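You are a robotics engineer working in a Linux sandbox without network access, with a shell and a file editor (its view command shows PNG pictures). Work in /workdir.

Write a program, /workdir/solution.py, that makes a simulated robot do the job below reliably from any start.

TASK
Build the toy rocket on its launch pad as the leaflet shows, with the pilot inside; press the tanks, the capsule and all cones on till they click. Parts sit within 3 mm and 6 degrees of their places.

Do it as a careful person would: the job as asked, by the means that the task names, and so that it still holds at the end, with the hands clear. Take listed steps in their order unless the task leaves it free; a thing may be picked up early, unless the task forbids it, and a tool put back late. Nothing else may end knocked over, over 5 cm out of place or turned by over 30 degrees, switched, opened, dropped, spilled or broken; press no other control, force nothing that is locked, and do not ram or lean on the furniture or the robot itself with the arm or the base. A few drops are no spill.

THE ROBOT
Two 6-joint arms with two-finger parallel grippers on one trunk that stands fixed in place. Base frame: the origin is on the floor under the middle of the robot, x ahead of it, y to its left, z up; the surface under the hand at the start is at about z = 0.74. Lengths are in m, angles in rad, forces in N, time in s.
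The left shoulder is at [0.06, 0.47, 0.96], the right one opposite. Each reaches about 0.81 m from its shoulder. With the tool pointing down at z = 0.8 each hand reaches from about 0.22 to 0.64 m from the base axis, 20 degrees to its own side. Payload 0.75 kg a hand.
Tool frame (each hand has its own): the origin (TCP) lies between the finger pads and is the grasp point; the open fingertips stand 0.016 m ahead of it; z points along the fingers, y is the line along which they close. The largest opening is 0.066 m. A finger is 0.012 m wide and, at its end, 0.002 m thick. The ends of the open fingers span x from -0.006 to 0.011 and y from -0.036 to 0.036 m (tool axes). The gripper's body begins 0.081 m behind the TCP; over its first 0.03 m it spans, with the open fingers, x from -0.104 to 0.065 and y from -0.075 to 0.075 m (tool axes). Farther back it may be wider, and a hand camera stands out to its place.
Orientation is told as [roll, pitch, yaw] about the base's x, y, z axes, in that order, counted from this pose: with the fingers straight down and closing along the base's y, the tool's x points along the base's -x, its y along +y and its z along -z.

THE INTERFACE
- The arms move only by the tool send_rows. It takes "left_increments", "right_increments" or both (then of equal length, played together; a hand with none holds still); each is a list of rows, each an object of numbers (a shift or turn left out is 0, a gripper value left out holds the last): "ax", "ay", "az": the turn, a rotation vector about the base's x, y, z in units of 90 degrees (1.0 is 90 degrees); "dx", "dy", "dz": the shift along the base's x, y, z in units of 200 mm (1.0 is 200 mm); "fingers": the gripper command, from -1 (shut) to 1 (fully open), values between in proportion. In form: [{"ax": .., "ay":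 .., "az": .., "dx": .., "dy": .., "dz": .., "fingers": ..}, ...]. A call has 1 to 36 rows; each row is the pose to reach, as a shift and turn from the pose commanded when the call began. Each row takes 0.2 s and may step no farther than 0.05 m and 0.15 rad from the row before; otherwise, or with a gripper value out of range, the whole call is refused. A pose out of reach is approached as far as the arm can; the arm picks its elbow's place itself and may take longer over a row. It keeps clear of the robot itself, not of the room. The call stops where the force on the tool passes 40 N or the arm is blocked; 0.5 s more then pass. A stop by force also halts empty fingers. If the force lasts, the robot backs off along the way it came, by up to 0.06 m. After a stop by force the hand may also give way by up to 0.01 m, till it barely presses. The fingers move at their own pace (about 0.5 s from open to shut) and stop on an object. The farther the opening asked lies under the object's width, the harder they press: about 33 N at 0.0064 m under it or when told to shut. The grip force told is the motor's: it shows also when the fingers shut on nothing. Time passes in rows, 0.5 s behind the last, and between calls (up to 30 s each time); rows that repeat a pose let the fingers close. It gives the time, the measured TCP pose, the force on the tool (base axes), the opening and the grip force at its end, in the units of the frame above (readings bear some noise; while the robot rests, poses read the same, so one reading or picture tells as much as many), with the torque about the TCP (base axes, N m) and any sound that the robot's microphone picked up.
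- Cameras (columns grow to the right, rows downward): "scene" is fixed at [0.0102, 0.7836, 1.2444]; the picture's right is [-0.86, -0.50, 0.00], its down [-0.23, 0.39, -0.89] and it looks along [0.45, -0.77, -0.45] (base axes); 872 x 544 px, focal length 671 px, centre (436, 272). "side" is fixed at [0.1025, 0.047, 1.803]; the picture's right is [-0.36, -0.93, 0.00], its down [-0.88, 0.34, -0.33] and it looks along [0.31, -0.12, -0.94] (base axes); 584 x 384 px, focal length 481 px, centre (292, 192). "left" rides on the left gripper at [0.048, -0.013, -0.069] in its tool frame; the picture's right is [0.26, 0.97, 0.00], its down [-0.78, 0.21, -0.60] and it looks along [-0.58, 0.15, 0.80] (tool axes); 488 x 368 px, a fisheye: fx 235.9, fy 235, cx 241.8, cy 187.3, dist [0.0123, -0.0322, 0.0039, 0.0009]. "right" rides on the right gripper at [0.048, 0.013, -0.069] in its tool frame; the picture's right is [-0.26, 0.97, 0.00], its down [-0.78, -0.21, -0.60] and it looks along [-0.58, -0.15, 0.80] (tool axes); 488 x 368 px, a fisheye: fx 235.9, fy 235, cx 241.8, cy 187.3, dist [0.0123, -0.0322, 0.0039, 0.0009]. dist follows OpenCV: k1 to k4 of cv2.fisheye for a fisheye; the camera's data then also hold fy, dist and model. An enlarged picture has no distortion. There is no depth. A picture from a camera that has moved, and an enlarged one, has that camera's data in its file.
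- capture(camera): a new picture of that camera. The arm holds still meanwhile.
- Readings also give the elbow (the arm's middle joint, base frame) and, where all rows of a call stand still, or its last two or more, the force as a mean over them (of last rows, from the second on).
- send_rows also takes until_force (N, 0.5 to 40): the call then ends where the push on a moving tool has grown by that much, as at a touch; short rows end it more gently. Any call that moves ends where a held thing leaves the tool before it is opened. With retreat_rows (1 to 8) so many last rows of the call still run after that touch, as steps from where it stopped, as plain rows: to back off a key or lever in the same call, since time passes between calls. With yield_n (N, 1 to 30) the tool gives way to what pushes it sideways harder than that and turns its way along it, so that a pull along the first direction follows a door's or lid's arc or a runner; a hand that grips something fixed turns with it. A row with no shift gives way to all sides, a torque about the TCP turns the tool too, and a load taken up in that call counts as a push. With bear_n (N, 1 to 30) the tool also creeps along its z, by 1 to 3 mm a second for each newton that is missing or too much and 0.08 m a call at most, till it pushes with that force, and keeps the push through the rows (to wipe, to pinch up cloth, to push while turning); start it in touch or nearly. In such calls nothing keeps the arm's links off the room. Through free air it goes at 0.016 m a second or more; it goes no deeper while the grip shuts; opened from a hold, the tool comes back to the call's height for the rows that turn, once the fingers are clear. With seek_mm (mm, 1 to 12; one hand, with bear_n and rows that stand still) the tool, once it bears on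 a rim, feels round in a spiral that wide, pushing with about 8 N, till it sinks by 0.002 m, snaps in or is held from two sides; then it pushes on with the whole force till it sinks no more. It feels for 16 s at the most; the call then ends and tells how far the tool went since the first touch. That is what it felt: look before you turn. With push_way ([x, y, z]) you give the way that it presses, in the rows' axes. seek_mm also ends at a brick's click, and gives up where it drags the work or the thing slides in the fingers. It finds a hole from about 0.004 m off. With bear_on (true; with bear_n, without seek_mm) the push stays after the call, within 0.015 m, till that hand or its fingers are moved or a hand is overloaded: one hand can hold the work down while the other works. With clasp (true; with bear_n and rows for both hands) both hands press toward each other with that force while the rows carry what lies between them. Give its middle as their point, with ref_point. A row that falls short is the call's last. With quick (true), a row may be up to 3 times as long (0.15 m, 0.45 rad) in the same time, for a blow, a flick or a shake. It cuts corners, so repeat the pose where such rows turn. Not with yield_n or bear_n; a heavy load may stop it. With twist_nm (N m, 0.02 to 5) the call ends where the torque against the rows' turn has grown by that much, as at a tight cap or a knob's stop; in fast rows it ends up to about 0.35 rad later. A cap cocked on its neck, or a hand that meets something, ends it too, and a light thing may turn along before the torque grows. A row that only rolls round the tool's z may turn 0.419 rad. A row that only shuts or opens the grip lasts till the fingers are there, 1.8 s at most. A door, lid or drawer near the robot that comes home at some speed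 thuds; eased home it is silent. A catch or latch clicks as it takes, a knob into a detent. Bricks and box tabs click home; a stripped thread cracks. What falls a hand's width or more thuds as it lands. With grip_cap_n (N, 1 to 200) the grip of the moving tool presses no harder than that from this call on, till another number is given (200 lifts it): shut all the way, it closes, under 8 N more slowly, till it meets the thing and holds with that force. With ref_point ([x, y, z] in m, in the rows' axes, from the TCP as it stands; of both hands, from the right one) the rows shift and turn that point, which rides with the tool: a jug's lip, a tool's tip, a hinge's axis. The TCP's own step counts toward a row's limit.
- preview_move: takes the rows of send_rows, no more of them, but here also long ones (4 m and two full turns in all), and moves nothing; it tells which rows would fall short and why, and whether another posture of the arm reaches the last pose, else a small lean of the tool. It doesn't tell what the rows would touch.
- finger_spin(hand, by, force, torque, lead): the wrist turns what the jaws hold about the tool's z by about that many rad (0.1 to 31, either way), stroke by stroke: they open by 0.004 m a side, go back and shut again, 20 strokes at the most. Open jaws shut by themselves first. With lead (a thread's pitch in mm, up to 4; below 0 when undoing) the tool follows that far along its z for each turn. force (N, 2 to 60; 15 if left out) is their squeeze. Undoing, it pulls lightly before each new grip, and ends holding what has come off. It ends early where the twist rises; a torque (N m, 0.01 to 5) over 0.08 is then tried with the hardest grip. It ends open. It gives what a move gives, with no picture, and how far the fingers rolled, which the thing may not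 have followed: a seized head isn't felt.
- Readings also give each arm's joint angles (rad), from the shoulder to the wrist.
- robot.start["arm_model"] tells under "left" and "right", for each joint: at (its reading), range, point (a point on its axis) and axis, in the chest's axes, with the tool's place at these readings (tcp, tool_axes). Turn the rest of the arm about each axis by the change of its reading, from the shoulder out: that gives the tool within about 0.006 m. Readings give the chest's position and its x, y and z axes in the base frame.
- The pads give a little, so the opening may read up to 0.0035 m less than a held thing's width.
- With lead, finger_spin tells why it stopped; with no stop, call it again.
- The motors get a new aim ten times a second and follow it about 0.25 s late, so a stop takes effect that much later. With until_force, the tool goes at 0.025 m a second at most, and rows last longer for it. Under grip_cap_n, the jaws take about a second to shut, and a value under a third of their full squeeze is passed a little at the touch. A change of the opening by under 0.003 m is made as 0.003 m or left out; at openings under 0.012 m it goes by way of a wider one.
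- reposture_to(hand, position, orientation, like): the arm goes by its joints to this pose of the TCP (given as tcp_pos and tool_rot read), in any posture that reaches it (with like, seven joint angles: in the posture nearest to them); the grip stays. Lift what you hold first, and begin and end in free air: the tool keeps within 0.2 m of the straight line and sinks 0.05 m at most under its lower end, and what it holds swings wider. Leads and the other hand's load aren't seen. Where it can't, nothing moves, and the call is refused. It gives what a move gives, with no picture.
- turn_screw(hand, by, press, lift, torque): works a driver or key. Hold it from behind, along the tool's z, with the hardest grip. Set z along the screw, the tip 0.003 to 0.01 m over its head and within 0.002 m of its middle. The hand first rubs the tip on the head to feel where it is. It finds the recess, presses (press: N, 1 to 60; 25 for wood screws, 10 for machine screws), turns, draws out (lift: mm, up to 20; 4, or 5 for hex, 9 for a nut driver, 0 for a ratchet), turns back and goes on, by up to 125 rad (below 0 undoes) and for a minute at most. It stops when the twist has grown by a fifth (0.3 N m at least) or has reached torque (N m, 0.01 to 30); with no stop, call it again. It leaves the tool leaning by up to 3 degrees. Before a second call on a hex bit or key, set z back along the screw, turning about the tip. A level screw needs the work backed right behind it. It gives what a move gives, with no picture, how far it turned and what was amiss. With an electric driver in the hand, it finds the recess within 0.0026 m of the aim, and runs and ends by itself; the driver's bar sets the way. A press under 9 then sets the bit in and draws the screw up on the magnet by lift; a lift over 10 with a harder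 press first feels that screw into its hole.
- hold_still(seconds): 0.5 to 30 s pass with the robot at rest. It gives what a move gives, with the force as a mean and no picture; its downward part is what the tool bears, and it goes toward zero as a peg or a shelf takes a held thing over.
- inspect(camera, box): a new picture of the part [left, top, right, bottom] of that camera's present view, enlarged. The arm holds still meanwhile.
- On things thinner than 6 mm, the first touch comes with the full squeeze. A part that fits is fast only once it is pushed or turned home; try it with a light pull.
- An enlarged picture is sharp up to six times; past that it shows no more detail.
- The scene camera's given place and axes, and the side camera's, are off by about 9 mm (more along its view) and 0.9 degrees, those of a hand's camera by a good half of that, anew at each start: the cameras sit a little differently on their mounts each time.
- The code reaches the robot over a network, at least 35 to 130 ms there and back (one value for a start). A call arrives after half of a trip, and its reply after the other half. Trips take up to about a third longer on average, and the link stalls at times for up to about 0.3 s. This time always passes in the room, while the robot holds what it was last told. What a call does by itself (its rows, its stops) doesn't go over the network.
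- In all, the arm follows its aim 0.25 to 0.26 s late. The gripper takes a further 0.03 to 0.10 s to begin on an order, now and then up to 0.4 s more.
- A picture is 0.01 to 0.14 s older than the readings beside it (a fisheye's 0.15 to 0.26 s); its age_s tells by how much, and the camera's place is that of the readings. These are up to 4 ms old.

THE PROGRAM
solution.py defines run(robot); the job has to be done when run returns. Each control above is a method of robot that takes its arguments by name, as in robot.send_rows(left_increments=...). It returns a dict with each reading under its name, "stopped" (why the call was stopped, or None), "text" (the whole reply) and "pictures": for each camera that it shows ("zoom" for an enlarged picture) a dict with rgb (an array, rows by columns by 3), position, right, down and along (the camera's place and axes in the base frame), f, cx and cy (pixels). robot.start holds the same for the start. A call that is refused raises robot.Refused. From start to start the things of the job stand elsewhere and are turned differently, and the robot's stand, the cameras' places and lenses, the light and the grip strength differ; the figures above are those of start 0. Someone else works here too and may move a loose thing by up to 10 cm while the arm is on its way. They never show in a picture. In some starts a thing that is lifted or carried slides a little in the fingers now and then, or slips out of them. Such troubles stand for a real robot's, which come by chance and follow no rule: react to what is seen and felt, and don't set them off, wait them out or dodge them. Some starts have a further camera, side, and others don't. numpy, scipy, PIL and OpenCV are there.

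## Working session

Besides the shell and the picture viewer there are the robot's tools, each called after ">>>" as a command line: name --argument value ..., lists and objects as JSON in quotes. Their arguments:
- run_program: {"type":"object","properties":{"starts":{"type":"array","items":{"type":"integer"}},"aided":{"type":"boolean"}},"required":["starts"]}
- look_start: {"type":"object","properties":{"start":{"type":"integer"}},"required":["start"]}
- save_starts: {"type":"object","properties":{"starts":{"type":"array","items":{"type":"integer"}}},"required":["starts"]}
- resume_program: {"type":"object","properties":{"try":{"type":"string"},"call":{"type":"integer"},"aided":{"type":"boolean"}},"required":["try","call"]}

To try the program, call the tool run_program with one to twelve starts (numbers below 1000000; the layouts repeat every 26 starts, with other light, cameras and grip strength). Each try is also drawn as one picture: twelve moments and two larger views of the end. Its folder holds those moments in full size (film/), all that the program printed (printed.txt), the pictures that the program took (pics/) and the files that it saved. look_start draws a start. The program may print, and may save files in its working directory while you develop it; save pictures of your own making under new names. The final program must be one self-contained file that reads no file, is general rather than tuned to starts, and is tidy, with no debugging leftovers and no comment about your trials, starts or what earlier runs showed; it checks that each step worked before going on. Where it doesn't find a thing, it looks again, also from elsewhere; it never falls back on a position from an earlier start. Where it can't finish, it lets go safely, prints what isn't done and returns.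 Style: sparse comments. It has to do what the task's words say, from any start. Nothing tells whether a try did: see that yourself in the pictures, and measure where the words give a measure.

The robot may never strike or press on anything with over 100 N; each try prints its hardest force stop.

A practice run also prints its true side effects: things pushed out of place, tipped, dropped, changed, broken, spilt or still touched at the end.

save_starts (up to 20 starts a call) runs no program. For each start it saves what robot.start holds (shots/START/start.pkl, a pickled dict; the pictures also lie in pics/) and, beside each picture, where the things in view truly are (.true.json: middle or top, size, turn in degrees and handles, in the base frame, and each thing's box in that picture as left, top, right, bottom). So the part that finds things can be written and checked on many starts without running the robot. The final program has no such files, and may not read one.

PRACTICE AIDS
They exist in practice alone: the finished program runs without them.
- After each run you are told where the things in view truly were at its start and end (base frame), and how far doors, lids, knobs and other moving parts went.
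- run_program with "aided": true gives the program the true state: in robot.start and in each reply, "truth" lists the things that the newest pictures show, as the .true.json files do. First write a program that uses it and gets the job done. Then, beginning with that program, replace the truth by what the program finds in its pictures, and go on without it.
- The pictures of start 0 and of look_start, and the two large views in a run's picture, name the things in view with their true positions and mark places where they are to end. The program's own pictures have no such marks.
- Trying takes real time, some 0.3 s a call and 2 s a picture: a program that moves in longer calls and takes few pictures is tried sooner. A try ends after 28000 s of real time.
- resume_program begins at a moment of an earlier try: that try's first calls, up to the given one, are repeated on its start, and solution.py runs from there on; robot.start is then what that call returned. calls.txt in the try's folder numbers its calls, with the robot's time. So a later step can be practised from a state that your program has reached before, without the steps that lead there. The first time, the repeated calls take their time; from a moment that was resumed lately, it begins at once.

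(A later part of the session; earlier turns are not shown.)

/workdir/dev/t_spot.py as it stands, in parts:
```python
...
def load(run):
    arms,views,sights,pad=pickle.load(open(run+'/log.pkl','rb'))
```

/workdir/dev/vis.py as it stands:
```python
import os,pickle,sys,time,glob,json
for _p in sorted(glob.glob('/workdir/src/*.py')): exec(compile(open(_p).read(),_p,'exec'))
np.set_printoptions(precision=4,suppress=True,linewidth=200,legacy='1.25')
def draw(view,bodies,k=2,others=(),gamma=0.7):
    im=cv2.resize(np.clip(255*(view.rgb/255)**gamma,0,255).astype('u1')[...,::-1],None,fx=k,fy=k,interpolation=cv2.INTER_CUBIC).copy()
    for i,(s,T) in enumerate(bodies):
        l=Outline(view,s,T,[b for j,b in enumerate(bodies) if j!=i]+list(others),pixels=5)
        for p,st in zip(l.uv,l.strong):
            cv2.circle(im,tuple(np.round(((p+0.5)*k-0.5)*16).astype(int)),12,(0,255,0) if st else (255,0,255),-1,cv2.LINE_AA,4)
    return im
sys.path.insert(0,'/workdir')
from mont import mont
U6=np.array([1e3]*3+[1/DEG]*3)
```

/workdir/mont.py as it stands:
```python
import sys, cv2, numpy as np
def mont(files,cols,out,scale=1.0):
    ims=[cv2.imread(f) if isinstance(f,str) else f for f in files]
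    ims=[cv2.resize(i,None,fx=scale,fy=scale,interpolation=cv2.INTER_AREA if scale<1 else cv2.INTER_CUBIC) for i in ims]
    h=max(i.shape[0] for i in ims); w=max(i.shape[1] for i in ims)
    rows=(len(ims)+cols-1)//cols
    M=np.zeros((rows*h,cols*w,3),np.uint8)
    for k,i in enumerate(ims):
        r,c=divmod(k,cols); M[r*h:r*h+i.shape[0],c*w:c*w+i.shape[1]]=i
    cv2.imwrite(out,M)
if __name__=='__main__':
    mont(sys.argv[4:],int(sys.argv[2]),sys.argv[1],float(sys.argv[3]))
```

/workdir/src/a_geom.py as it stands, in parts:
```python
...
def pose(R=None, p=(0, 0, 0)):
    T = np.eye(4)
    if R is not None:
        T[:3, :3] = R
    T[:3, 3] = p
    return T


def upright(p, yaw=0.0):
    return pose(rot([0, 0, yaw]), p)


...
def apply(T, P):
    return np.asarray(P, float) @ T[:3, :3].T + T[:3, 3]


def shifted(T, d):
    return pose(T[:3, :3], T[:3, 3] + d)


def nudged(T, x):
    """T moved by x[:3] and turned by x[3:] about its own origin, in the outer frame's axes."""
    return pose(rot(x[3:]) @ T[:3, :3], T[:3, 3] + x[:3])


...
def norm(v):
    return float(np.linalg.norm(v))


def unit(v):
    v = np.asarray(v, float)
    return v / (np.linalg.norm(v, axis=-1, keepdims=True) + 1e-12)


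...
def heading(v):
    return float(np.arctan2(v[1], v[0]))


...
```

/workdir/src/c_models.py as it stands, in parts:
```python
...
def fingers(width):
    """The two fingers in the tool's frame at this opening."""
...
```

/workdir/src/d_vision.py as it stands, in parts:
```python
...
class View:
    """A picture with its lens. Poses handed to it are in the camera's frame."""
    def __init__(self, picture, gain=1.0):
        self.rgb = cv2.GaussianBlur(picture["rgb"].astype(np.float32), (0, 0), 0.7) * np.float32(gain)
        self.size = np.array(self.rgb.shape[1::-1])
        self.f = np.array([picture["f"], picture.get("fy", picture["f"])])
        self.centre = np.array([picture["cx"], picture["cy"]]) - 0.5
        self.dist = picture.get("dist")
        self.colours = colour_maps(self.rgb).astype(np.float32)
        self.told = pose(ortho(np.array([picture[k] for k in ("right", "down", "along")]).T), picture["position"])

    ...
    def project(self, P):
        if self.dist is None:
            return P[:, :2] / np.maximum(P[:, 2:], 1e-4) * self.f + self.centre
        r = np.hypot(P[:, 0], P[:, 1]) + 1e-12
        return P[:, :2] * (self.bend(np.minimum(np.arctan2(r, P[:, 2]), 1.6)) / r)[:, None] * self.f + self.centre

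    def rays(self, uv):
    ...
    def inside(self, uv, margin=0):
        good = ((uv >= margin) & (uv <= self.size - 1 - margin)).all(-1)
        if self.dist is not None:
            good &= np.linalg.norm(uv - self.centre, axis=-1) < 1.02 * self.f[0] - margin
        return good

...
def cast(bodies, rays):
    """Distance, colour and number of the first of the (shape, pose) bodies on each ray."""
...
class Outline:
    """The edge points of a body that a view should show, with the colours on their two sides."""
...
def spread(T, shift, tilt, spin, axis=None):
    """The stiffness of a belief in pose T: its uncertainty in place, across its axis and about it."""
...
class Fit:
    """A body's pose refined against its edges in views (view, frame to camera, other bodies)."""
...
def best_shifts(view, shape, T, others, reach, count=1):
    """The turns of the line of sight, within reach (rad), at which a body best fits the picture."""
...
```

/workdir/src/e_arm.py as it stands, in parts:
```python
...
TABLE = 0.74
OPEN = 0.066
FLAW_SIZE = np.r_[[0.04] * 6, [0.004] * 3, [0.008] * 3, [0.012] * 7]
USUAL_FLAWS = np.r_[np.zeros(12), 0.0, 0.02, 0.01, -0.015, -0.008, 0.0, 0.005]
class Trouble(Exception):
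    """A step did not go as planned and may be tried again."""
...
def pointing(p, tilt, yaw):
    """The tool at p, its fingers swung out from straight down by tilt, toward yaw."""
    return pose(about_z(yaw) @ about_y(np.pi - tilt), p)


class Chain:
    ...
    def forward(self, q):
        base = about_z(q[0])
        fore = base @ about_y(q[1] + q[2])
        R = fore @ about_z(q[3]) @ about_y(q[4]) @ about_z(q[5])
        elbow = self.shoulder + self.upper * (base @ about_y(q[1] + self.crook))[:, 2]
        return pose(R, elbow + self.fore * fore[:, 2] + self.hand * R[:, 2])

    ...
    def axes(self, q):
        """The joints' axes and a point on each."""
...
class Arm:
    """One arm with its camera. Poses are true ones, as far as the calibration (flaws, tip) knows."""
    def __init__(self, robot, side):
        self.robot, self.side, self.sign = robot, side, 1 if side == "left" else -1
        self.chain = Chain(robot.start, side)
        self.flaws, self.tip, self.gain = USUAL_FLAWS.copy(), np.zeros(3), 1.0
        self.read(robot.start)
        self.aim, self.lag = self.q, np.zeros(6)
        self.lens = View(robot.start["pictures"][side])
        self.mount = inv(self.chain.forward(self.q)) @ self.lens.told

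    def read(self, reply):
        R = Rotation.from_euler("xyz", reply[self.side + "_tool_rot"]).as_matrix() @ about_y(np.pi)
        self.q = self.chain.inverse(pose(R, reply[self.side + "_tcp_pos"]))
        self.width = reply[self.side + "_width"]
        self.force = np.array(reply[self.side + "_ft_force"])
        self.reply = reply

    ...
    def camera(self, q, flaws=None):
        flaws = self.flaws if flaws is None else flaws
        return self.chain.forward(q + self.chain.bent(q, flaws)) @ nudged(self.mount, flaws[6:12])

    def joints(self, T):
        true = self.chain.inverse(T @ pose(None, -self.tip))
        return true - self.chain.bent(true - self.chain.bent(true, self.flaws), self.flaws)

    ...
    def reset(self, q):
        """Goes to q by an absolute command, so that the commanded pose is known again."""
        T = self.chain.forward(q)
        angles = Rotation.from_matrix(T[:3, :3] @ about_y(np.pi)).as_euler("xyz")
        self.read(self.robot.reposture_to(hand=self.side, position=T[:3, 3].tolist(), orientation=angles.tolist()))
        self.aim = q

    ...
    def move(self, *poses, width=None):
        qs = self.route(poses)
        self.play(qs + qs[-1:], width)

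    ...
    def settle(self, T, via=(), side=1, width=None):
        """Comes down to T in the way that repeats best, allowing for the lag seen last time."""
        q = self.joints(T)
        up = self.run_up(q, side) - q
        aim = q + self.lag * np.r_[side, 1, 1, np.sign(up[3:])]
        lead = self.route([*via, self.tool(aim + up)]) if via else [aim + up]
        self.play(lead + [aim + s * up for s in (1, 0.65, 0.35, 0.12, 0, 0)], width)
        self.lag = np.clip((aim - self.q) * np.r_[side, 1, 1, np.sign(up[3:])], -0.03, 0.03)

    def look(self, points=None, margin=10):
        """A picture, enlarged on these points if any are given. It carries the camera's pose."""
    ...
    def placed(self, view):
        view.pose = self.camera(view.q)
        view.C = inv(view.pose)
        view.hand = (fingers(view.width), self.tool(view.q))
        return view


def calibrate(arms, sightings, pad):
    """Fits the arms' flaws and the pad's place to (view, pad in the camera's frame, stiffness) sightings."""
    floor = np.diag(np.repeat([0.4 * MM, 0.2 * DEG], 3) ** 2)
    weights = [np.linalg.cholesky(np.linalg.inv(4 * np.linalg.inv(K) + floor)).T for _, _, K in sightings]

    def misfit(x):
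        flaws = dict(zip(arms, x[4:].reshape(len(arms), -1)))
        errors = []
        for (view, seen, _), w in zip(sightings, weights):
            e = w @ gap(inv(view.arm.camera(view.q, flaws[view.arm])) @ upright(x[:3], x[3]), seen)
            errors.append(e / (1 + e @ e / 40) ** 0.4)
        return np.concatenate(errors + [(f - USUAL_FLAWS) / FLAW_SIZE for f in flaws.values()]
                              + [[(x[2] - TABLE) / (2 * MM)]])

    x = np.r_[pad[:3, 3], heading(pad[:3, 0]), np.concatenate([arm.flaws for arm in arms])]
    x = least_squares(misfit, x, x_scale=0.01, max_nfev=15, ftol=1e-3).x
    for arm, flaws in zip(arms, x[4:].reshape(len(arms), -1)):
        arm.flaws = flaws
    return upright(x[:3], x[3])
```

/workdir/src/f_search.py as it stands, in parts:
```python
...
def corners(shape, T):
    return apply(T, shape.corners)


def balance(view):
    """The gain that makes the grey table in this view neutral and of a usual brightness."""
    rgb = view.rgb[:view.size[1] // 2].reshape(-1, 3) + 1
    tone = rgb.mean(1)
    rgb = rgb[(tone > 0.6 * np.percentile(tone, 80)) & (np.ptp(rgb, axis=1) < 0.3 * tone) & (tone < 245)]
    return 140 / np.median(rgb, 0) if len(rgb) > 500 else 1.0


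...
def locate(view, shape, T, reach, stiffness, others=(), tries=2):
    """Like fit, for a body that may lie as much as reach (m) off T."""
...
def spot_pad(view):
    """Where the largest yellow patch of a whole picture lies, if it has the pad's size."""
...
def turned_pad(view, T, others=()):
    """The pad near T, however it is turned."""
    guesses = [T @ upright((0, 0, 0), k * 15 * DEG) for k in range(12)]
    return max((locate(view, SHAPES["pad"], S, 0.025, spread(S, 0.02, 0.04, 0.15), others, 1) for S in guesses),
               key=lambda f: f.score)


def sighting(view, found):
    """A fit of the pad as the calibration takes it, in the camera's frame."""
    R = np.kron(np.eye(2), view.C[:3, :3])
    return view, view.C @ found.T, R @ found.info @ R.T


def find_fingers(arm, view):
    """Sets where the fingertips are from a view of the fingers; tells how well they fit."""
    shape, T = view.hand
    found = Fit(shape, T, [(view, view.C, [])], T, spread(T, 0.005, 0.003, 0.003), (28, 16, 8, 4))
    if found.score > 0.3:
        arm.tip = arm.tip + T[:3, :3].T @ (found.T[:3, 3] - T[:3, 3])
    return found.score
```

```bash
cd /workdir; for s in 5 30; do sed -E 's/(left|right) joints allow a turn[^|]*\|?//; s/stops so far: [0-9]+, the hardest at [0-9]+ N//' runs/011_start$s/printed.txt | grep -vE '^ +\[[0-9]+ [a-z_]+\] None *$' | cut -c1-230 | head -42; echo; done
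```

```text
[ 0.0002 -0.0173  0.0018 -0.0012 -0.0077 -0.0006] 2.2
[-0.0072 -0.0169  0.0014 -0.0021 -0.0043 -0.0076] 3.6
left 0 [ 1.   1.3 -3.1  0.2  0.4  0. ] [-0.0052 -0.0047 -0.0035 -0.0028  0.0011 -0.0054]
  pad 0.69 369 [ 0.   0.  -8.2 -3.5  2.4 -0.1]
left 1 [-1.6  0.3 -2.4  0.2  0.5  0. ] [-0.0046 -0.0075 -0.0058 -0.0044 -0.0038 -0.0045]
  pad 0.72 439 [-0.7 -8.3 -1.9 -0.2  0.5 -0. ]
left 2 [ 0.8  0.9  2.   0.2 -0.5 -0. ] [-0.0045 -0.0029 -0.0059  0.0011  0.0001 -0.004 ]
  pad 0.75 247 [ 4.   3.7 -0.7  0.1  0.3 -0. ]
left 3 [ 0.  -0.8 -1.1  0.   0.3 -0.1] [-0.0027 -0.0074 -0.0015  0.0018 -0.0044 -0.0043]
  pad 0.73 272 [ 1.5 -0.1  2.3 -0.4 -0.  -0.1]
left 4 [ 0.6  0.5 -0.5 -0.3  0.1  0.1] [-0.0059 -0.0091  0.0004 -0.0033 -0.004  -0.0052]
left [ 0.   -1.49  1.51  3.7   0.41  3.14] [ 0.6   0.54  1.84 -0.14 -0.1   0.12] [ 0.46  1.05  0.49 -0.69 -0.57  0.19  0.16]
right 0 [-2.   1.3 -4.  -0.5  0.1  0.9] [-0.0075 -0.0051 -0.0063 -0.0041  0.0038 -0.0075]
right 1 [-55.7 -61.5  -5.7  -0.6   0.9  -0. ] [-0.007  -0.0083 -0.0177  0.0002  0.0003 -0.0074]
  pad 0.62 304 [  7.8 -15.4  -7.   -1.8  -2.3  -1.7]
right 2 [ 2.  -0.2  5.2  0.3 -0.9 -0. ] [-0.0063 -0.0011 -0.0123 -0.004   0.0034 -0.0074]
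  pad 0.62 227 [ 0.3 -1.  -0.6 -0.2 -0.2 -0.1]
right 3 [ 0.8 -0.8 -1.9 -0.6  0.3  0.2] [-0.0073 -0.012   0.0023 -0.012  -0.008  -0.0069]
  pad 0.71 206 [ 1.6 -2.5 -0.7 -0.3 -0.3  0.1]
right 4 [-33.9 -24.2  -0.2   0.6  -0.1   0.2] [-0.0075 -0.0029 -0.0144 -0.0042  0.0068 -0.0062]
right [-0.85 -1.16  0.38  2.93  1.19 -1.13] [ 0.23 -0.37 -0.86 -0.25 -0.08 -0.04] [ 0.08  1.04  0.61 -0.82 -0.42 -0.04  0.32]
[0.6153 0.0891 0.7402] 79.54031790228649 42.39251184463501
rep [-52.6 -65.6  -1.9  -0.1  -0.1  -0. ] [-0.0051 -0.0046 -0.0177 -0.002   0.0107 -0.0047]
rep [-54.4 -63.3   0.1  -0.    0.1   0.1] [-0.0064 -0.0082 -0.0101 -0.003   0.0056 -0.0039]
rep [-53.9 -64.7  -1.1  -0.2   0.1  -0.2] [-0.0063 -0.0127 -0.0049 -0.0018  0.0005 -0.008 ]
rep [-54.1 -64.9   0.    0.    0.2   0.3] [-0.0049 -0.0091 -0.012  -0.0048  0.0023 -0.0014]
10 [-53.9 -64.9  -9.    0.    0.2   0.2] [-3.66 -4.01  2.46] [-0.04  0.07 -0.1 ]
20 [-53.4 -64.3 -11.    0.2  -0.    0.3] [-4.7  -4.38 10.05] [-0.14  0.14 -0.08]
25 [-53.3 -64.2 -11.1   0.2  -0.    0.3] [-13.41 -14.56  16.91] [-0.09  0.1  -0.07]
30 [-53.2 -64.2 -11.1   0.2  -0.    0.3] [-7.6  -8.25 20.28] [-0.33  0.41 -0.07]
35 [-53.2 -64.1 -11.2   0.2  -0.    0.3] [-11.03 -11.59  25.78] [-0.46  0.47 -0.09]
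   [43 send_rows] stopped in row 3 (right hand): the force on the tool passed its limit at 40 N (the readings are from after the stop); the commanded pose is now the measured one   | stopped in row 3 (right hand): the force on the
the right arm stopped: stopped in row 3 (right hand): the force on the tool passed its limit at 40 N (the readings are from after the stop); the commanded pose is now the measured one
rep [-2.2 -6.6 14.1  0.6 -1.8  0.1] [-0.007   0.005  -0.002   0.0176  0.003   0.005 ]
rep [ -6.7 -11.7  -3.7  -0.5   0.3  -0.2] [-0.0054 -0.0052  0.008   0.0181 -0.0066  0.0051]
rep [-7.5 -8.8 -0.3 -0.  -0.2  0. ] [-0.0078 -0.0083  0.0124  0.0222 -0.0073  0.008 ]
rep [ -6.3 -10.1  -1.8   0.1   0.    0.2] [-0.0055 -0.0097  0.0093  0.0188  0.0001  0.0022]
10 [-5.4 -9.3 -5.7  0.5 -0.3  0.1] [-1.51 -1.92  2.27] [-0.11  0.11  0.01]
20 [ -5.7  -9.7 -10.2   0.4  -0.3  -0.1] [-11.02 -13.09   9.67] [-0.21  0.25  0.  ]
25 [ -5.1  -8.7 -10.    0.6  -0.5  -0. ] [ -9.42 -10.77  12.4 ] [-0.28  0.29  0.01]
30 [ -4.3  -7.4 -10.4   0.9  -0.8  -0.1] [-6.15 -5.71 14.  ] [-0.3   0.32 -0.02]
35 [ -4.3  -7.2 -10.5   1.   -1.2  -0.2] [-3.64 -1.31 18.34] [-0.42  0.46  0.  ]

[ 0.0046 -0.0155 -0.0004  0.0025 -0.005   0.0089] 2.4
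[ 0.0066 -0.0165  0.     -0.006  -0.0042  0.0099] 3.5
left 0 [ 0.9  0.9 -3.   0.3  0.7  0.2] [-0.0061 -0.009   0.0031 -0.0067 -0.0059 -0.0029]
  pad 0.7 364 [  0.    0.  -11.6   2.6   1.7   0. ]
left 1 [-0.2  1.5 -0.8  0.2 -0.  -0.4] [-0.0073 -0.006  -0.0047 -0.0057 -0.0022 -0.0109]
  pad 0.7 373 [ 1.3  0.2 -0.5  0.2  0.4 -0.1]
left 2 [-0.1 -0.4  1.6 -0.  -0.1  0. ] [-0.0058 -0.0037 -0.0016 -0.005  -0.0057 -0.0085]
  pad 0.75 232 [2.8 2.2 1.  0.2 0.5 0. ]
left 3 [ 0.5 -0.9 -0.4  0.2  0.   0.1] [-0.0021 -0.0062  0.0007 -0.0089 -0.005  -0.0157]
left 4 [ 1.4  1.  -0.7 -0.1 -0.1  0.6] [-0.0057 -0.008   0.001  -0.0081 -0.0026 -0.0075]
left [ 0.   -0.73  0.73 -0.12 -3.11 -0.08] [ 0.01 -1.95  0.83  0.15 -0.21  0.02] [ 0.05  1.1   0.56 -0.79 -0.43  0.03  0.3 ]
right 0 [-1.8  0.9 -2.  -0.5  0.3  0.8] [-0.005  -0.0057  0.0015 -0.0009 -0.0059 -0.0089]
  pad 0.62 302 [ -2.4 -12.8  -7.2  -0.1   0.3  -3.5]
right 1 [-0.9 -1.  -2.3  0.   0.2 -0.2] [-0.004  -0.004  -0.0085 -0.0041  0.0004 -0.0069]
  pad 0.7 411 [-2.6  0.8  1.2 -0.5  0.4 -0.2]
right 2 [ 0.9  0.6  3.4  0.2 -0.2  0.2] [-0.0028 -0.0018  0.0007 -0.0065 -0.0065 -0.0016]
  pad 0.61 241 [ 1.4  0.5 -1.7  0.   0.2 -0.1]
right 3 [-0.7  0.4 -3.   0.3  0.2 -0.1] [-0.0017 -0.0041 -0.0071 -0.0003  0.0003  0.0002]
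  pad 0.69 288 [-1.4 -3.3 -3.3 -0.3  0.8  0.4]
right 4 [-0.9  3.3 -0.   0.3  0.2  0.6] [-0.0057 -0.0078 -0.0008 -0.0068 -0.0012 -0.0071]
right [-0.32 -0.69  0.06  0.46 -0.37 -3.47] [-4.05 -0.4   1.45  0.37 -0.34 -0.15] [ 0.1   1.1   0.56 -0.84 -0.63 -0.2   0.07]
[0.4837 0.0107 0.7404] 100.5643417841438 40.34994339942932
rep [ 0.2 -0.8 -0.  -0.2 -0.3  0.4] [-0.0066 -0.0059 -0.0049 -0.0009  0.0009 -0.003 ]
rep [ 0.2 -0.7 -0.5 -0.2  0.  -0.2] [-0.0061 -0.0075 -0.0034  0.0009 -0.0026 -0.0076]
rep [-0.4 -0.6 -1.7 -0.1  0.4  0. ] [-0.0044 -0.0113 -0.0024 -0.0042 -0.0044 -0.0029]
rep [-1.4  0.1 -0.3 -0.2 -0.1 -0.1] [-0.0078 -0.0106 -0.0051 -0.0009 -0.0041 -0.009 ]
10 [-0.8  1.1 -8.5  0.  -0.3 -0.1] [-0.17  1.19  2.52] [-0.05  0.09 -0.09]
20 [ -1.1   0.3 -13.   -0.1  -0.2  -0.1] [-4.63 -5.59 11.11] [-0.16  0.14 -0.04]
25 [ -1.    0.4 -13.   -0.1  -0.2  -0.1] [-5.41 -6.68 17.33] [-0.36  0.26 -0.08]
30 [ -0.9   0.4 -13.   -0.1  -0.2  -0.1] [ -7.98 -10.67  23.23] [-0.38  0.31 -0.04]
35 [ -0.9   0.4 -13.   -0.1  -0.2  -0.1] [-10.95 -14.96  29.2 ] [-0.49  0.36 -0.01]
   [43 send_rows] stopped in row 3 (right hand): the force on the tool passed its limit at 40 N (the readings are from after the stop); the commanded pose is now the measured one   | stopped in row 3 (right hand): the force on the
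the right arm stopped: stopped in row 3 (right hand): the force on the tool passed its limit at 40 N (the readings are from after the stop); the commanded pose is now the measured one
rep [ 4.9  6.1 14.3  1.  -1.5 -0.3] [-0.0112  0.0075  0.0091  0.0223 -0.0158  0.0128]
rep [-0.4 -0.  -0.2 -0.1  0.1 -0.1] [-0.0121  0.007   0.0099  0.0214 -0.0184  0.0143]
rep [-0.   1.   1.4 -0.  -0.  -0.2] [-0.0141  0.0072  0.0154  0.0206 -0.0261  0.0171]
rep [-0.7 -1.4 -0.9  0.   0.1  0.2] [-0.0129  0.01    0.0063  0.0213 -0.0184  0.0154]
10 [ -1.   -2.7 -10.4  -0.2   0.2   0.1] [-2.8  -2.58  6.38] [-0.07  0.1   0.07]
20 [ -0.9  -2.4 -10.6  -0.2  -0.1  -0.1] [ -9.22 -10.13  20.36] [-0.23  0.29  0.02]
25 [ -0.9  -2.3 -10.6  -0.2  -0.4  -0. ] [-13.31 -16.14  28.88] [-0.57  0.37 -0.01]
   [52 send_rows] stopped in row 3 (right hand): the force on the tool passed its limit at 46 N (the readings are from after the stop); the commanded pose is now the measured one   | stopped in row 3 (right hand): the force on the
the right arm stopped: stopped in row 3 (right hand): the force on the tool passed its limit at 46 N (the readings are from after the stop); the commanded pose is now the measured one
```

```bash
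cd /workdir/dev; cat > t_stiff.py <<'E'
from vis import *
import __main__
sys.modules['vis'].Arm=Arm
class U(pickle.Unpickler):
    def find_class(s,m,n):
        return globals()[n] if n in globals() and m in('vis','solution','__main__') else super().find_class(m,n)
for run in sys.argv[1:]:
    arms,views,sights,pad,dyn=U(open(run+'/log.pkl','rb')).load(); c=arms[1].chain; X=[];Y=[]
    for tag,side,aim,q,F,M in dyn:
        if side!='right': continue
        ax,pt=c.axes(q); p=c.forward(q)[:3,3]; tau=-(np.cross(ax,p-pt)@F+ax@M)
        X.append(aim-q); Y.append(tau)
        if len(X)>1 and tag=='press' and len(X)>13 and abs(F[2])>0 and len(X)>18 and 0: break
    X=np.array(X);Y=np.array(Y); n=[i for i,d in enumerate([d for d in dyn if d[1]=='right']) if d[0]=='move'][1]
    for j in range(6):
        k,b=np.polyfit(X[:n,j],Y[:n,j],1); print(j,round(k,1),round(b,2),round(np.std(Y[:n,j]-k*X[:n,j]-b),2),'range',X[:n,j].min().round(4),X[:n,j].max().round(4))
    for j in (3,4):
        k,b=np.polyfit(X[n+1:-1,j],Y[n+1:-1,j],1); print(' late',j,round(k,1),round(b,2),round(np.std(Y[n+1:-1,j]-k*X[n+1:-1,j]-b),2),X[n+1:-1,j].min().round(4),X[n+1:-1,j].max().round(4))
E
python t_stiff.py ../runs/011_start5 ../runs/011_start30
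cat > t_tip.py <<'E'
from vis import *
class R: pass
out=[]
for s in range(40):
  r=R(); r.start=pickle.load(open(f'/workdir/shots/{s}/start.pkl','rb'))
  for side in ('left','right'):
    a=Arm(r,side); v=View(r.start['pictures'][side]); v=View(r.start['pictures'][side],balance(v)); v.q=a.q; v.width=0.066; a.placed(v)
    sc=find_fingers(a,v); out.append([*a.tip*1000,sc])
out=np.array(out).reshape(40,2,4); print(out.mean(0),np.median(out,0),out.std(0),out[...,3].min(0),sep='\n')
E
python t_tip.py
```

```text
0 15.5 -0.16 0.29 range -0.0097 -0.0046
1 259.9 3.17 1.2 range -0.0169 0.028
2 89.4 1.55 1.21 range -0.0177 0.0023
3 4.7 -0.09 0.13 range -0.0048 0.012
4 100.8 -0.37 0.93 range -0.0358 0.0107
5 9.4 -0.02 0.05 range -0.0126 0.0075
 late 3 37.3 -0.76 0.11 0.0176 0.0352
 late 4 118.2 -0.31 1.11 -0.0127 0.003
0 3.1 -0.23 0.22 range -0.0082 0.0066
1 253.6 3.03 0.71 range -0.0165 0.0322
2 47.6 0.91 0.72 range -0.0085 0.0015
3 1.7 -0.13 0.14 range -0.0068 0.0009
4 109.2 0.33 0.51 range -0.0419 0.0009
5 6.3 -0.02 0.04 range -0.0104 0.0099
 late 3 30.3 -0.48 0.08 0.0133 0.0223
 late 4 92.6 1.91 0.36 -0.0475 -0.0158
[[-0.4199  0.4617 -0.3682  0.5982]
 [-0.8311  0.0636 -0.6394  0.6229]]
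[[ 0.1057  1.3983 -0.9645  0.6153]
 [-1.3809 -0.1602 -0.7425  0.6387]]
[[4.5816 3.3749 3.271  0.0651]
 [4.3989 2.9454 4.0378 0.0672]]
[0.3519 0.3282]
```

```bash
cd /workdir/dev; cat > t_tip.py <<'E'
from vis import *
class R: pass
out=[];ims=[]
for s in range(40):
  r=R(); r.start=pickle.load(open(f'/workdir/shots/{s}/start.pkl','rb'))
  for side in ('left','right'):
    a=Arm(r,side); v=View(r.start['pictures'][side]); v=View(r.start['pictures'][side],balance(v)); v.q=a.q; v.width=0.066; a.placed(v)
    shape,T=v.hand; fs=[]
    for dz in (-0.005,0,0.005):
        T1=T@pose(None,[0,0,dz]); seen=v.C@T1
        for R_ in best_shifts(v,shape,seen,[],0.16,1):
            S=v.pose@pose(R_)@seen; S=pose(T[:3,:3],S[:3,3]+ (S[:3,:3]-T[:3,:3])@shape.middle)
            fs.append(Fit(shape,S,[(v,v.C,[])],T,spread(T,0.005,0.008,0.008),(12,8,4,3)))
    f=max(fs,key=lambda f:f.score); e=gap(inv(T)@f.T,np.eye(4))*U6
    out.append([*e,f.score]); ims.append(draw(v,[(shape,v.C@f.T)],1,gamma=0.5)[90:])
out=np.array(out); o=out.reshape(40,2,7); print(o.mean(0).round(2),o.std(0).round(2),np.sort(out[:,6])[:12].round(2),sep='\n')
i=list(np.argsort(out[:,6])[:4])+list(np.argsort(-np.linalg.norm(out[:,:3],axis=1))[:5]); print(out[i].round(1))
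mont([ims[k] for k in i],3,'/workdir/v/a.png')
E
python t_tip.py
```

```text
[[-0.14  0.41 -1.49 -0.11  0.1   0.02  0.62]
 [-0.53  0.16 -1.56  0.14  0.14 -0.1   0.64]]
[[4.51 3.4  3.89 0.32 0.32 0.38 0.04]
 [4.07 3.12 4.39 0.42 0.35 0.43 0.05]]
[0.45 0.47 0.5  0.53 0.56 0.57 0.57 0.58 0.58 0.58 0.59 0.59]
[[  4.8   0.4  -3.    0.5   0.3  -1.6   0.5]
 [  3.6   1.6  -4.7   0.3  -0.5  -0.5   0.5]
 [ -3.3  -4.4  -6.2   2.   -0.   -0.8   0.5]
 [  3.8  -0.4  -4.4  -0.4  -0.1   1.    0.5]
 [ -1.    7.  -14.5  -0.3   0.1  -0.5   0.8]
 [ -0.9   1.1 -14.3   0.5  -0.2   0.6   0.6]
 [  2.4  -4.8 -11.    0.3  -0.1   0.    0.7]
 [-10.2  -1.1  -4.5  -0.9   0.2  -1.3   0.6]
 [  6.1  -0.9  -9.1   0.5   0.2  -0.    0.7]]
```

View /workdir/v/a.png

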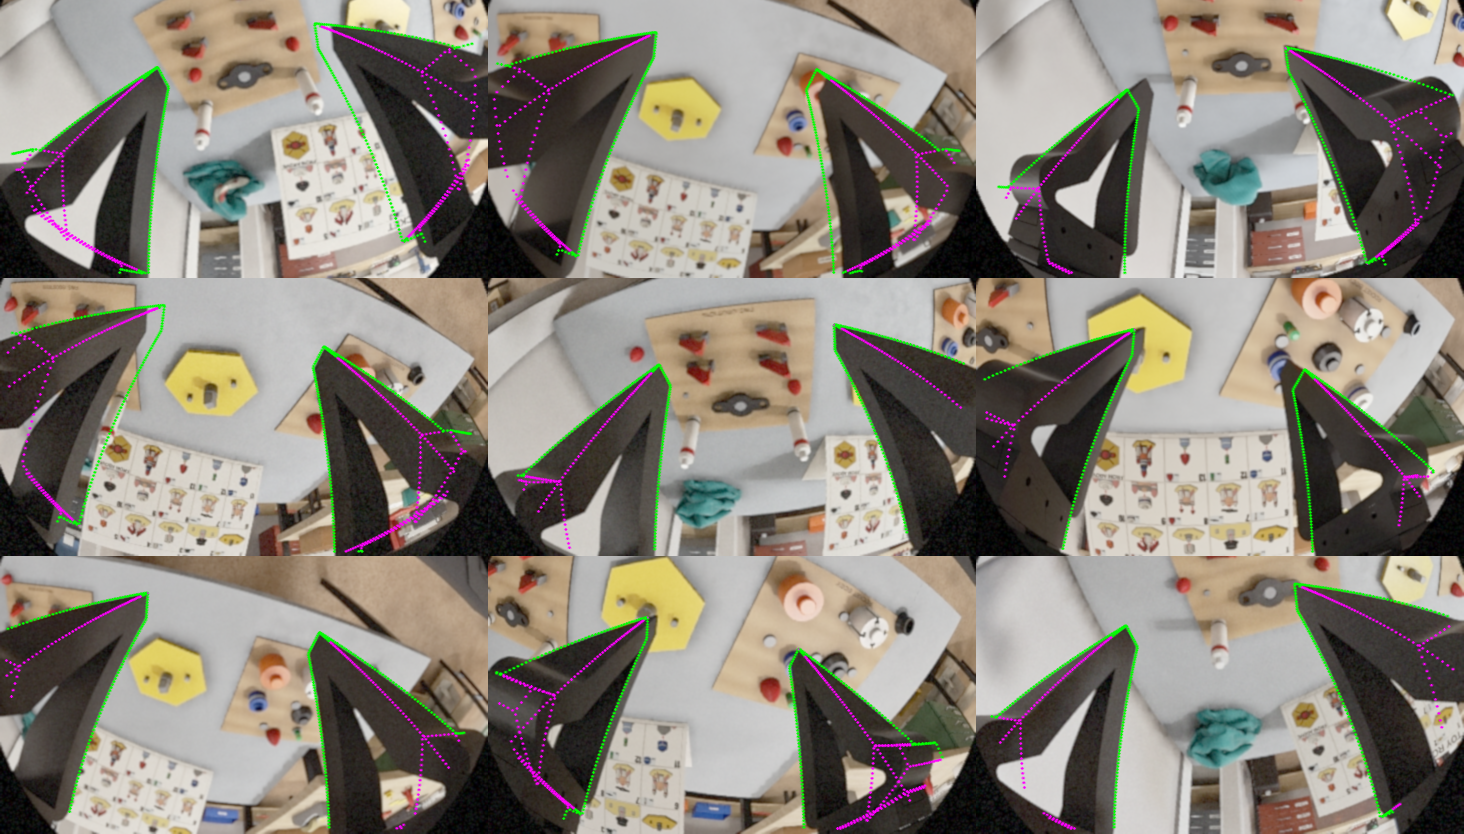

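```bash
cd /workdir
python - <<'E'
p='src/e_arm.py'; s=open(p).read()
s=s.replace("np.r_[[0.04] * 6, [0.004] * 3, [0.008] * 3, [0.012] * 7]","np.r_[[0.04] * 6, [0.006] * 3, [0.007] * 3, [0.01] * 7]\nFINGERTIP = np.array([0.003, 0.0, 0.012])")
s=s.replace("""        self.flaws, self.tip, self.gain = USUAL_FLAWS.copy(), np.zeros(3), 1.0
        self.read(robot.start)
        self.aim, self.lag = self.q, np.zeros(6)
""","""        self.flaws, self.tip, self.gain = USUAL_FLAWS.copy(), np.zeros(3), 1.0
        self.read(robot.start)
        self.aim, self.lag = self.q, np.array([-0.0055, -0.007, -0.004, -0.003, -0.002, -0.006])
""")
s=s.replace("""@ self.lens.told

""","""@ self.lens.told
        self.seen_tip = apply(inv(self.mount), FINGERTIP)

""")
s=s.replace("""    def joints(self, T):""","""    def tip_offset(self, flaws):
        return apply(nudged(self.mount, flaws[6:12]), self.seen_tip) - FINGERTIP

    def joints(self, T):""")
s=s.replace("""        self.lag = np.clip((aim - self.q) * np.r_[side, 1, 1, np.sign(up[3:])], -0.03, 0.03)""",
"""        self.lag += 0.3 * np.clip((aim - self.q) * np.r_[side, 1, 1, np.sign(up[3:])] - self.lag, -0.006, 0.006)""")
a=s.index('def calibrate')
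s=s[:a]+'''class Landmark:
    """The pad at one resting place, with the fits of it that the arms' cameras gave."""

    def __init__(self, T):
        self.T = upright([T[0, 3], T[1, 3], TABLE], heading(T[:3, 0]))
        self.sightings = []

    def add(self, view, found):
        R = np.kron(np.eye(2), view.C[:3, :3])
        doubt = 4 * np.linalg.inv(R @ found.info @ R.T) + np.diag(np.repeat([0.4 * MM, 0.2 * DEG], 3) ** 2)
        self.sightings.append((view.arm, view.q, view.C @ found.T, np.linalg.cholesky(np.linalg.inv(doubt)).T))

    def misses(self):
        return [norm(gap(arm.camera(q) @ seen, self.T)[:3]) for arm, q, seen, _ in self.sightings]


def calibrate(arms, marks):
    """Fits the arms' flaws and the landmarks' places to all sightings."""
    n = len(USUAL_FLAWS) * len(arms)

    def unpack(x):
        return dict(zip(arms, x[:n].reshape(len(arms), -1))), [upright([a, b, x[n]], c) for a, b, c in
                                                               x[n + 1:].reshape(-1, 3)]

    def misfit(x):
        flaws, places = unpack(x)
        errors = [[(x[n] - TABLE) / (2 * MM)]]
        for arm in arms:
            errors += [(flaws[arm] - USUAL_FLAWS) / FLAW_SIZE, arm.tip_offset(flaws[arm]) / (1.2 * MM)]
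        for mark, T in zip(marks, places):
            for arm, q, seen, weight in mark.sightings:
                e = weight @ gap(inv(arm.camera(q, flaws[arm])) @ T, seen)
                errors.append(e / (1 + e @ e / 40) ** 0.35)
        return np.concatenate(errors)

    x = np.concatenate([arm.flaws for arm in arms] + [[TABLE]] + [[*m.T[:2, 3], heading(m.T[:3, 0])] for m in marks])
    flaws, places = unpack(least_squares(misfit, x, x_scale=0.01, max_nfev=15, ftol=1e-3).x)
    for arm in arms:
        arm.flaws, arm.tip = flaws[arm], arm.tip_offset(flaws[arm])
    for mark, T in zip(marks, places):
        mark.T = T
'''
open(p,'w').write(s)
p='src/f_search.py'; s=open(p).read()
a=s.index('def sighting')
s=s[:a]+'''def find_fingers(arm, views):
    """Finds the open fingertips in the camera's frame. Only they stay dark in all the views."""
    view = View({**views[0].picture, "rgb": np.max([v.picture["rgb"] for v in views], 0)}, arm.gain)
    shape, T = fingers(views[0].width), inv(arm.mount)
    sight, fits = unit(apply(T, FINGERTIP)), []
    for depth in np.arange(-15, 16, 5) * MM:
        S = shifted(T, depth * sight)
        for R in best_shifts(view, shape, S, [], 0.2):
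            start = shifted(S, (R - np.eye(3)) @ apply(S, FINGERTIP))
            fits.append(Fit(shape, start, [(view, np.eye(4), [])], T, spread(T, 0.008, 0.007, 0.007), (16, 8, 4, 3)))
    best = max(fits, key=lambda f: f.score)
    if best.score < 0.4:
        raise Trouble(f"the {arm.side} camera does not show its fingers")
    arm.seen_tip = apply(best.T, FINGERTIP)
    arm.flaws[6:9] -= arm.tip_offset(arm.flaws)
    return best.score


def finger_mask(view):
    """The pixels that the hand's own fingers may cover."""
    v, u = np.mgrid[2:view.size[1]:4, 2:view.size[0]:4]
    shape, T = view.hand
    depth = cast([(shape, view.C @ T)], view.rays(np.c_[u.ravel(), v.ravel()]))[0].reshape(u.shape)
    mask = cv2.dilate(np.isfinite(depth).astype(np.uint8), np.ones((3, 3)))
    return cv2.resize(mask, tuple(view.size), interpolation=cv2.INTER_NEAREST) > 0


class Search:
    """Looks for bodies that rest on the table, in whole pictures taken from several sides."""

    STEP, CELL = 0.003, 15

    def __init__(self, views, low, high):
        self.views, self.low = views, np.array(low)
        self.cells = np.ceil((np.array(high) - low) / (self.STEP * self.CELL)).astype(int)
        v, u = np.mgrid[:views[0].size[1], :views[0].size[0]]
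        self.clear = [view.inside(np.dstack([u, v]), 3) & ~finger_mask(view) for view in views]

    def point(self, i, j, z):
        return np.stack(np.broadcast_arrays(self.low[0] + self.STEP * i, self.low[1] + self.STEP * j, z), -1)

    def pixels(self, k, uv):
        u, v = np.moveaxis(np.clip(np.round(uv), 0, self.views[k].size - 1).astype(int), -1, 0)
        return v, u

    def tinted(self, colour, z):
        """For each grid point at height z, the share of the views seeing it that show this colour there."""
        i, j = np.mgrid[:self.cells[0] * self.CELL, :self.cells[1] * self.CELL]
        shown, seen = 0.0, 0.0
        for k, view in enumerate(self.views):
            at = self.pixels(k, view.project(apply(view.C, self.point(i, j, z).reshape(-1, 3))))
            tint = cv2.dilate(view.colours[..., colour] * self.clear[k], np.ones((7, 7)))
            shown, seen = shown + tint[at] * self.clear[k][at], seen + self.clear[k][at]
        return (shown / np.maximum(seen, 1.5)).reshape(i.shape)

    def match(self, k, shape, T, shifts):
        """How well the outline at T, moved by each shift, meets edges of its colours in view k; how much is seen."""
        view = self.views[k]
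        line = Outline(view, shape, view.C @ T, (), 4.0)
        i = np.flatnonzero(line.strong)
        if len(i) < 10:
            return 0.0, 0.0
        i = i[np.linspace(0, len(i) - 1, min(len(i), 48)).astype(int)]
        uv = view.project(apply(view.C, (apply(T, line.points[i]) + shifts[:, None]).reshape(-1, 3)))
        a, b = (self.pixels(k, uv.reshape(len(shifts), -1, 2) + s * line.normal[i]) for s in (-2.0, 2.0))
        contrast = np.linalg.norm(view.rgb[a] - view.rgb[b], axis=2) / ((view.rgb[a] + view.rgb[b]).mean(2) / 2 + 40)
        fits = view.colours[(*a, line.sides[0, i])] * view.colours[(*b, line.sides[1, i])]
        clear = self.clear[k][a] & self.clear[k][b]
        return (contrast / (contrast + 0.2) * fits * clear).mean(1), clear.mean(1)

    def find(self, shape, colour, height, stances, count):
        """The best (score, pose) pairs. Stances are poses about the origin; colour shows at that height."""
        n, found = self.CELL, []
        near = cv2.dilate(self.tinted(colour, TABLE + height), np.ones((7, 7)))
        likely = np.argwhere(near.reshape(self.cells[0], n, self.cells[1], n).max((1, 3)) > 0.5)
        shifts = self.point(*np.mgrid[:n, :n], 0.0).reshape(-1, 3) - self.point(n // 2, n // 2, 0.0)
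        for stance in stances:
            score, seen = np.zeros((2, len(self.views), *near.shape), np.float32)
            for i, j in likely * n:
                T = shifted(stance, self.point(i + n // 2, j + n // 2, TABLE + 0.004))
                for k in range(len(self.views)):
                    for grid, value in zip((score, seen), self.match(k, shape, T, shifts)):
                        grid[k, i:i + n, j:j + n] = np.resize(value, (n, n))
            total = sum(cv2.dilate(s, np.ones((3, 3))) + s for s in score) / (2 * seen.sum(0) + 1)
            for _ in range(count):
                i, j = np.unravel_index(total.argmax(), total.shape)
                found.append((float(total[i, j]), shifted(stance, self.point(i, j, TABLE + 0.005))))
                total[max(i - 6, 0):i + 7, max(j - 6, 0):j + 7] = 0
        return sorted(found, key=lambda f: -f[0])
'''
open(p,'w').write(s)
p='src/d_vision.py'; s=open(p).read()
s=s.replace('''        self.rgb = cv2.GaussianBlur(picture''','''        self.picture = picture
        self.rgb = cv2.GaussianBlur(picture''')
open(p,'w').write(s)
E
cat > dev/wrap.py <<'E'
import re,time
class Logged:
    """dev wrapper: counts calls, prints unusual reply text"""
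    STD=re.compile(r'^(clock|left_|right_|chest|(left|right) joints allow|stops so far)')
    def __init__(s,robot,n=0): s.r=robot; s.start=robot.start; s.Refused=robot.Refused; s.n=n; s.t=0; s.quiet=False
    def __getattr__(s,k):
        if k.startswith('__') or k=='r': raise AttributeError(k)
        f=getattr(s.r,k)
        def call(**kw):
            t=time.time(); s.n+=1; r=f(**kw); s.t+=time.time()-t
            if k not in('capture','inspect'):
                x=[l for l in r['text'].split('\n') if l.strip() and not s.STD.match(l)]
                if x: print(f'   [{s.n} {k}]',' | '.join(x)[:300])
            return r
        return call
E
cat > solution.py <<'E'
import sys; sys.path.insert(0,'/workdir/dev')
from vis import *
from wrap import Logged
def run(robot):
    robot=Logged(robot)
    t0=time.time(); arms=[Arm(robot,s) for s in ('left','right')]; allviews=[]; mark=None; pad=None
    def home(a): return pointing([0.3,0.33*a.sign,1.03],10*DEG,0)
    for a in arms: a.reset(a.joints(home(a)))
    for a in arms:
        s=a.sign; views=[]; zooms=[]
        for i in range(5):
            if i==0: T=pointing([0.36,0.14*s,1.02],8*DEG,-10*DEG*s)
            else:
                x,y,z,t,az=[(-0.10,0.10,0.95,15,-20),(-0.14,0.32,0.99,5,0),(-0.02,0.38,0.98,15,-65),(-0.06,0.22,0.98,10,45)][i-1]
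                T=pointing([pad[0,3]+x,pad[1,3]+y*s,z],t*DEG,az*s*DEG)
            a.move(T); v=a.look()
            if i==0: a.gain=balance(v); v=a.look()
            views.append(v); guess=spot_pad(v)
            if guess is None: continue
            if pad is None: pad=guess
            zooms.append((a.look(corners(SHAPES['pad'],guess),15),guess))
        a.move(home(a))
        print(a.side,'fingers',round(find_fingers(a,views),2),a.flaws[6:9]*1000)
        for z,guess in zooms:
            a.placed(z)
            if mark is None: f=turned_pad(z,guess); mark=Landmark(f.T)
            else: f=locate(z,SHAPES['pad'],mark.T,0.045,spread(mark.T,0.02,0.04,0.06))
            print('  pad',round(f.score,2),round(f.count),(gap(f.T,mark.T)*U6).round(1))
            if f.score>0.45 and f.count>120: mark.add(z,f); calibrate(arms,[mark])
        allviews+=views
    for a in arms: print(a.side,(a.flaws[:6]/DEG).round(1),(a.flaws[6:12]*U6).round(1),(a.flaws[12:]/DEG).round(1),(a.tip*1000).round(1))
    print(mark.T[:3,3],heading(mark.T[:3,0])/DEG,(np.array(mark.misses())*1000).round(1),time.time()-t0)
    for a in arms: a.robot=None; a.lens.colours=None; a.reply=None
    pickle.dump((arms,[(v.picture,v.arm,v.q,v.width) for v in allviews],mark),open('log.pkl','wb'))
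E
cat >> dev/vis.py <<'E'
class _U(pickle.Unpickler):
    def find_class(s,m,n): return globals()[n] if n in globals() and m in('vis','solution','__main__','program') else super().find_class(m,n)
def unpickle(f): return _U(open(f,'rb')).load()
def review(picture,arm,q,width):
    v=View(picture,arm.gain); v.arm,v.q,v.width=arm,q,width; return arm.placed(v)
E
```

```text
(no output)
```

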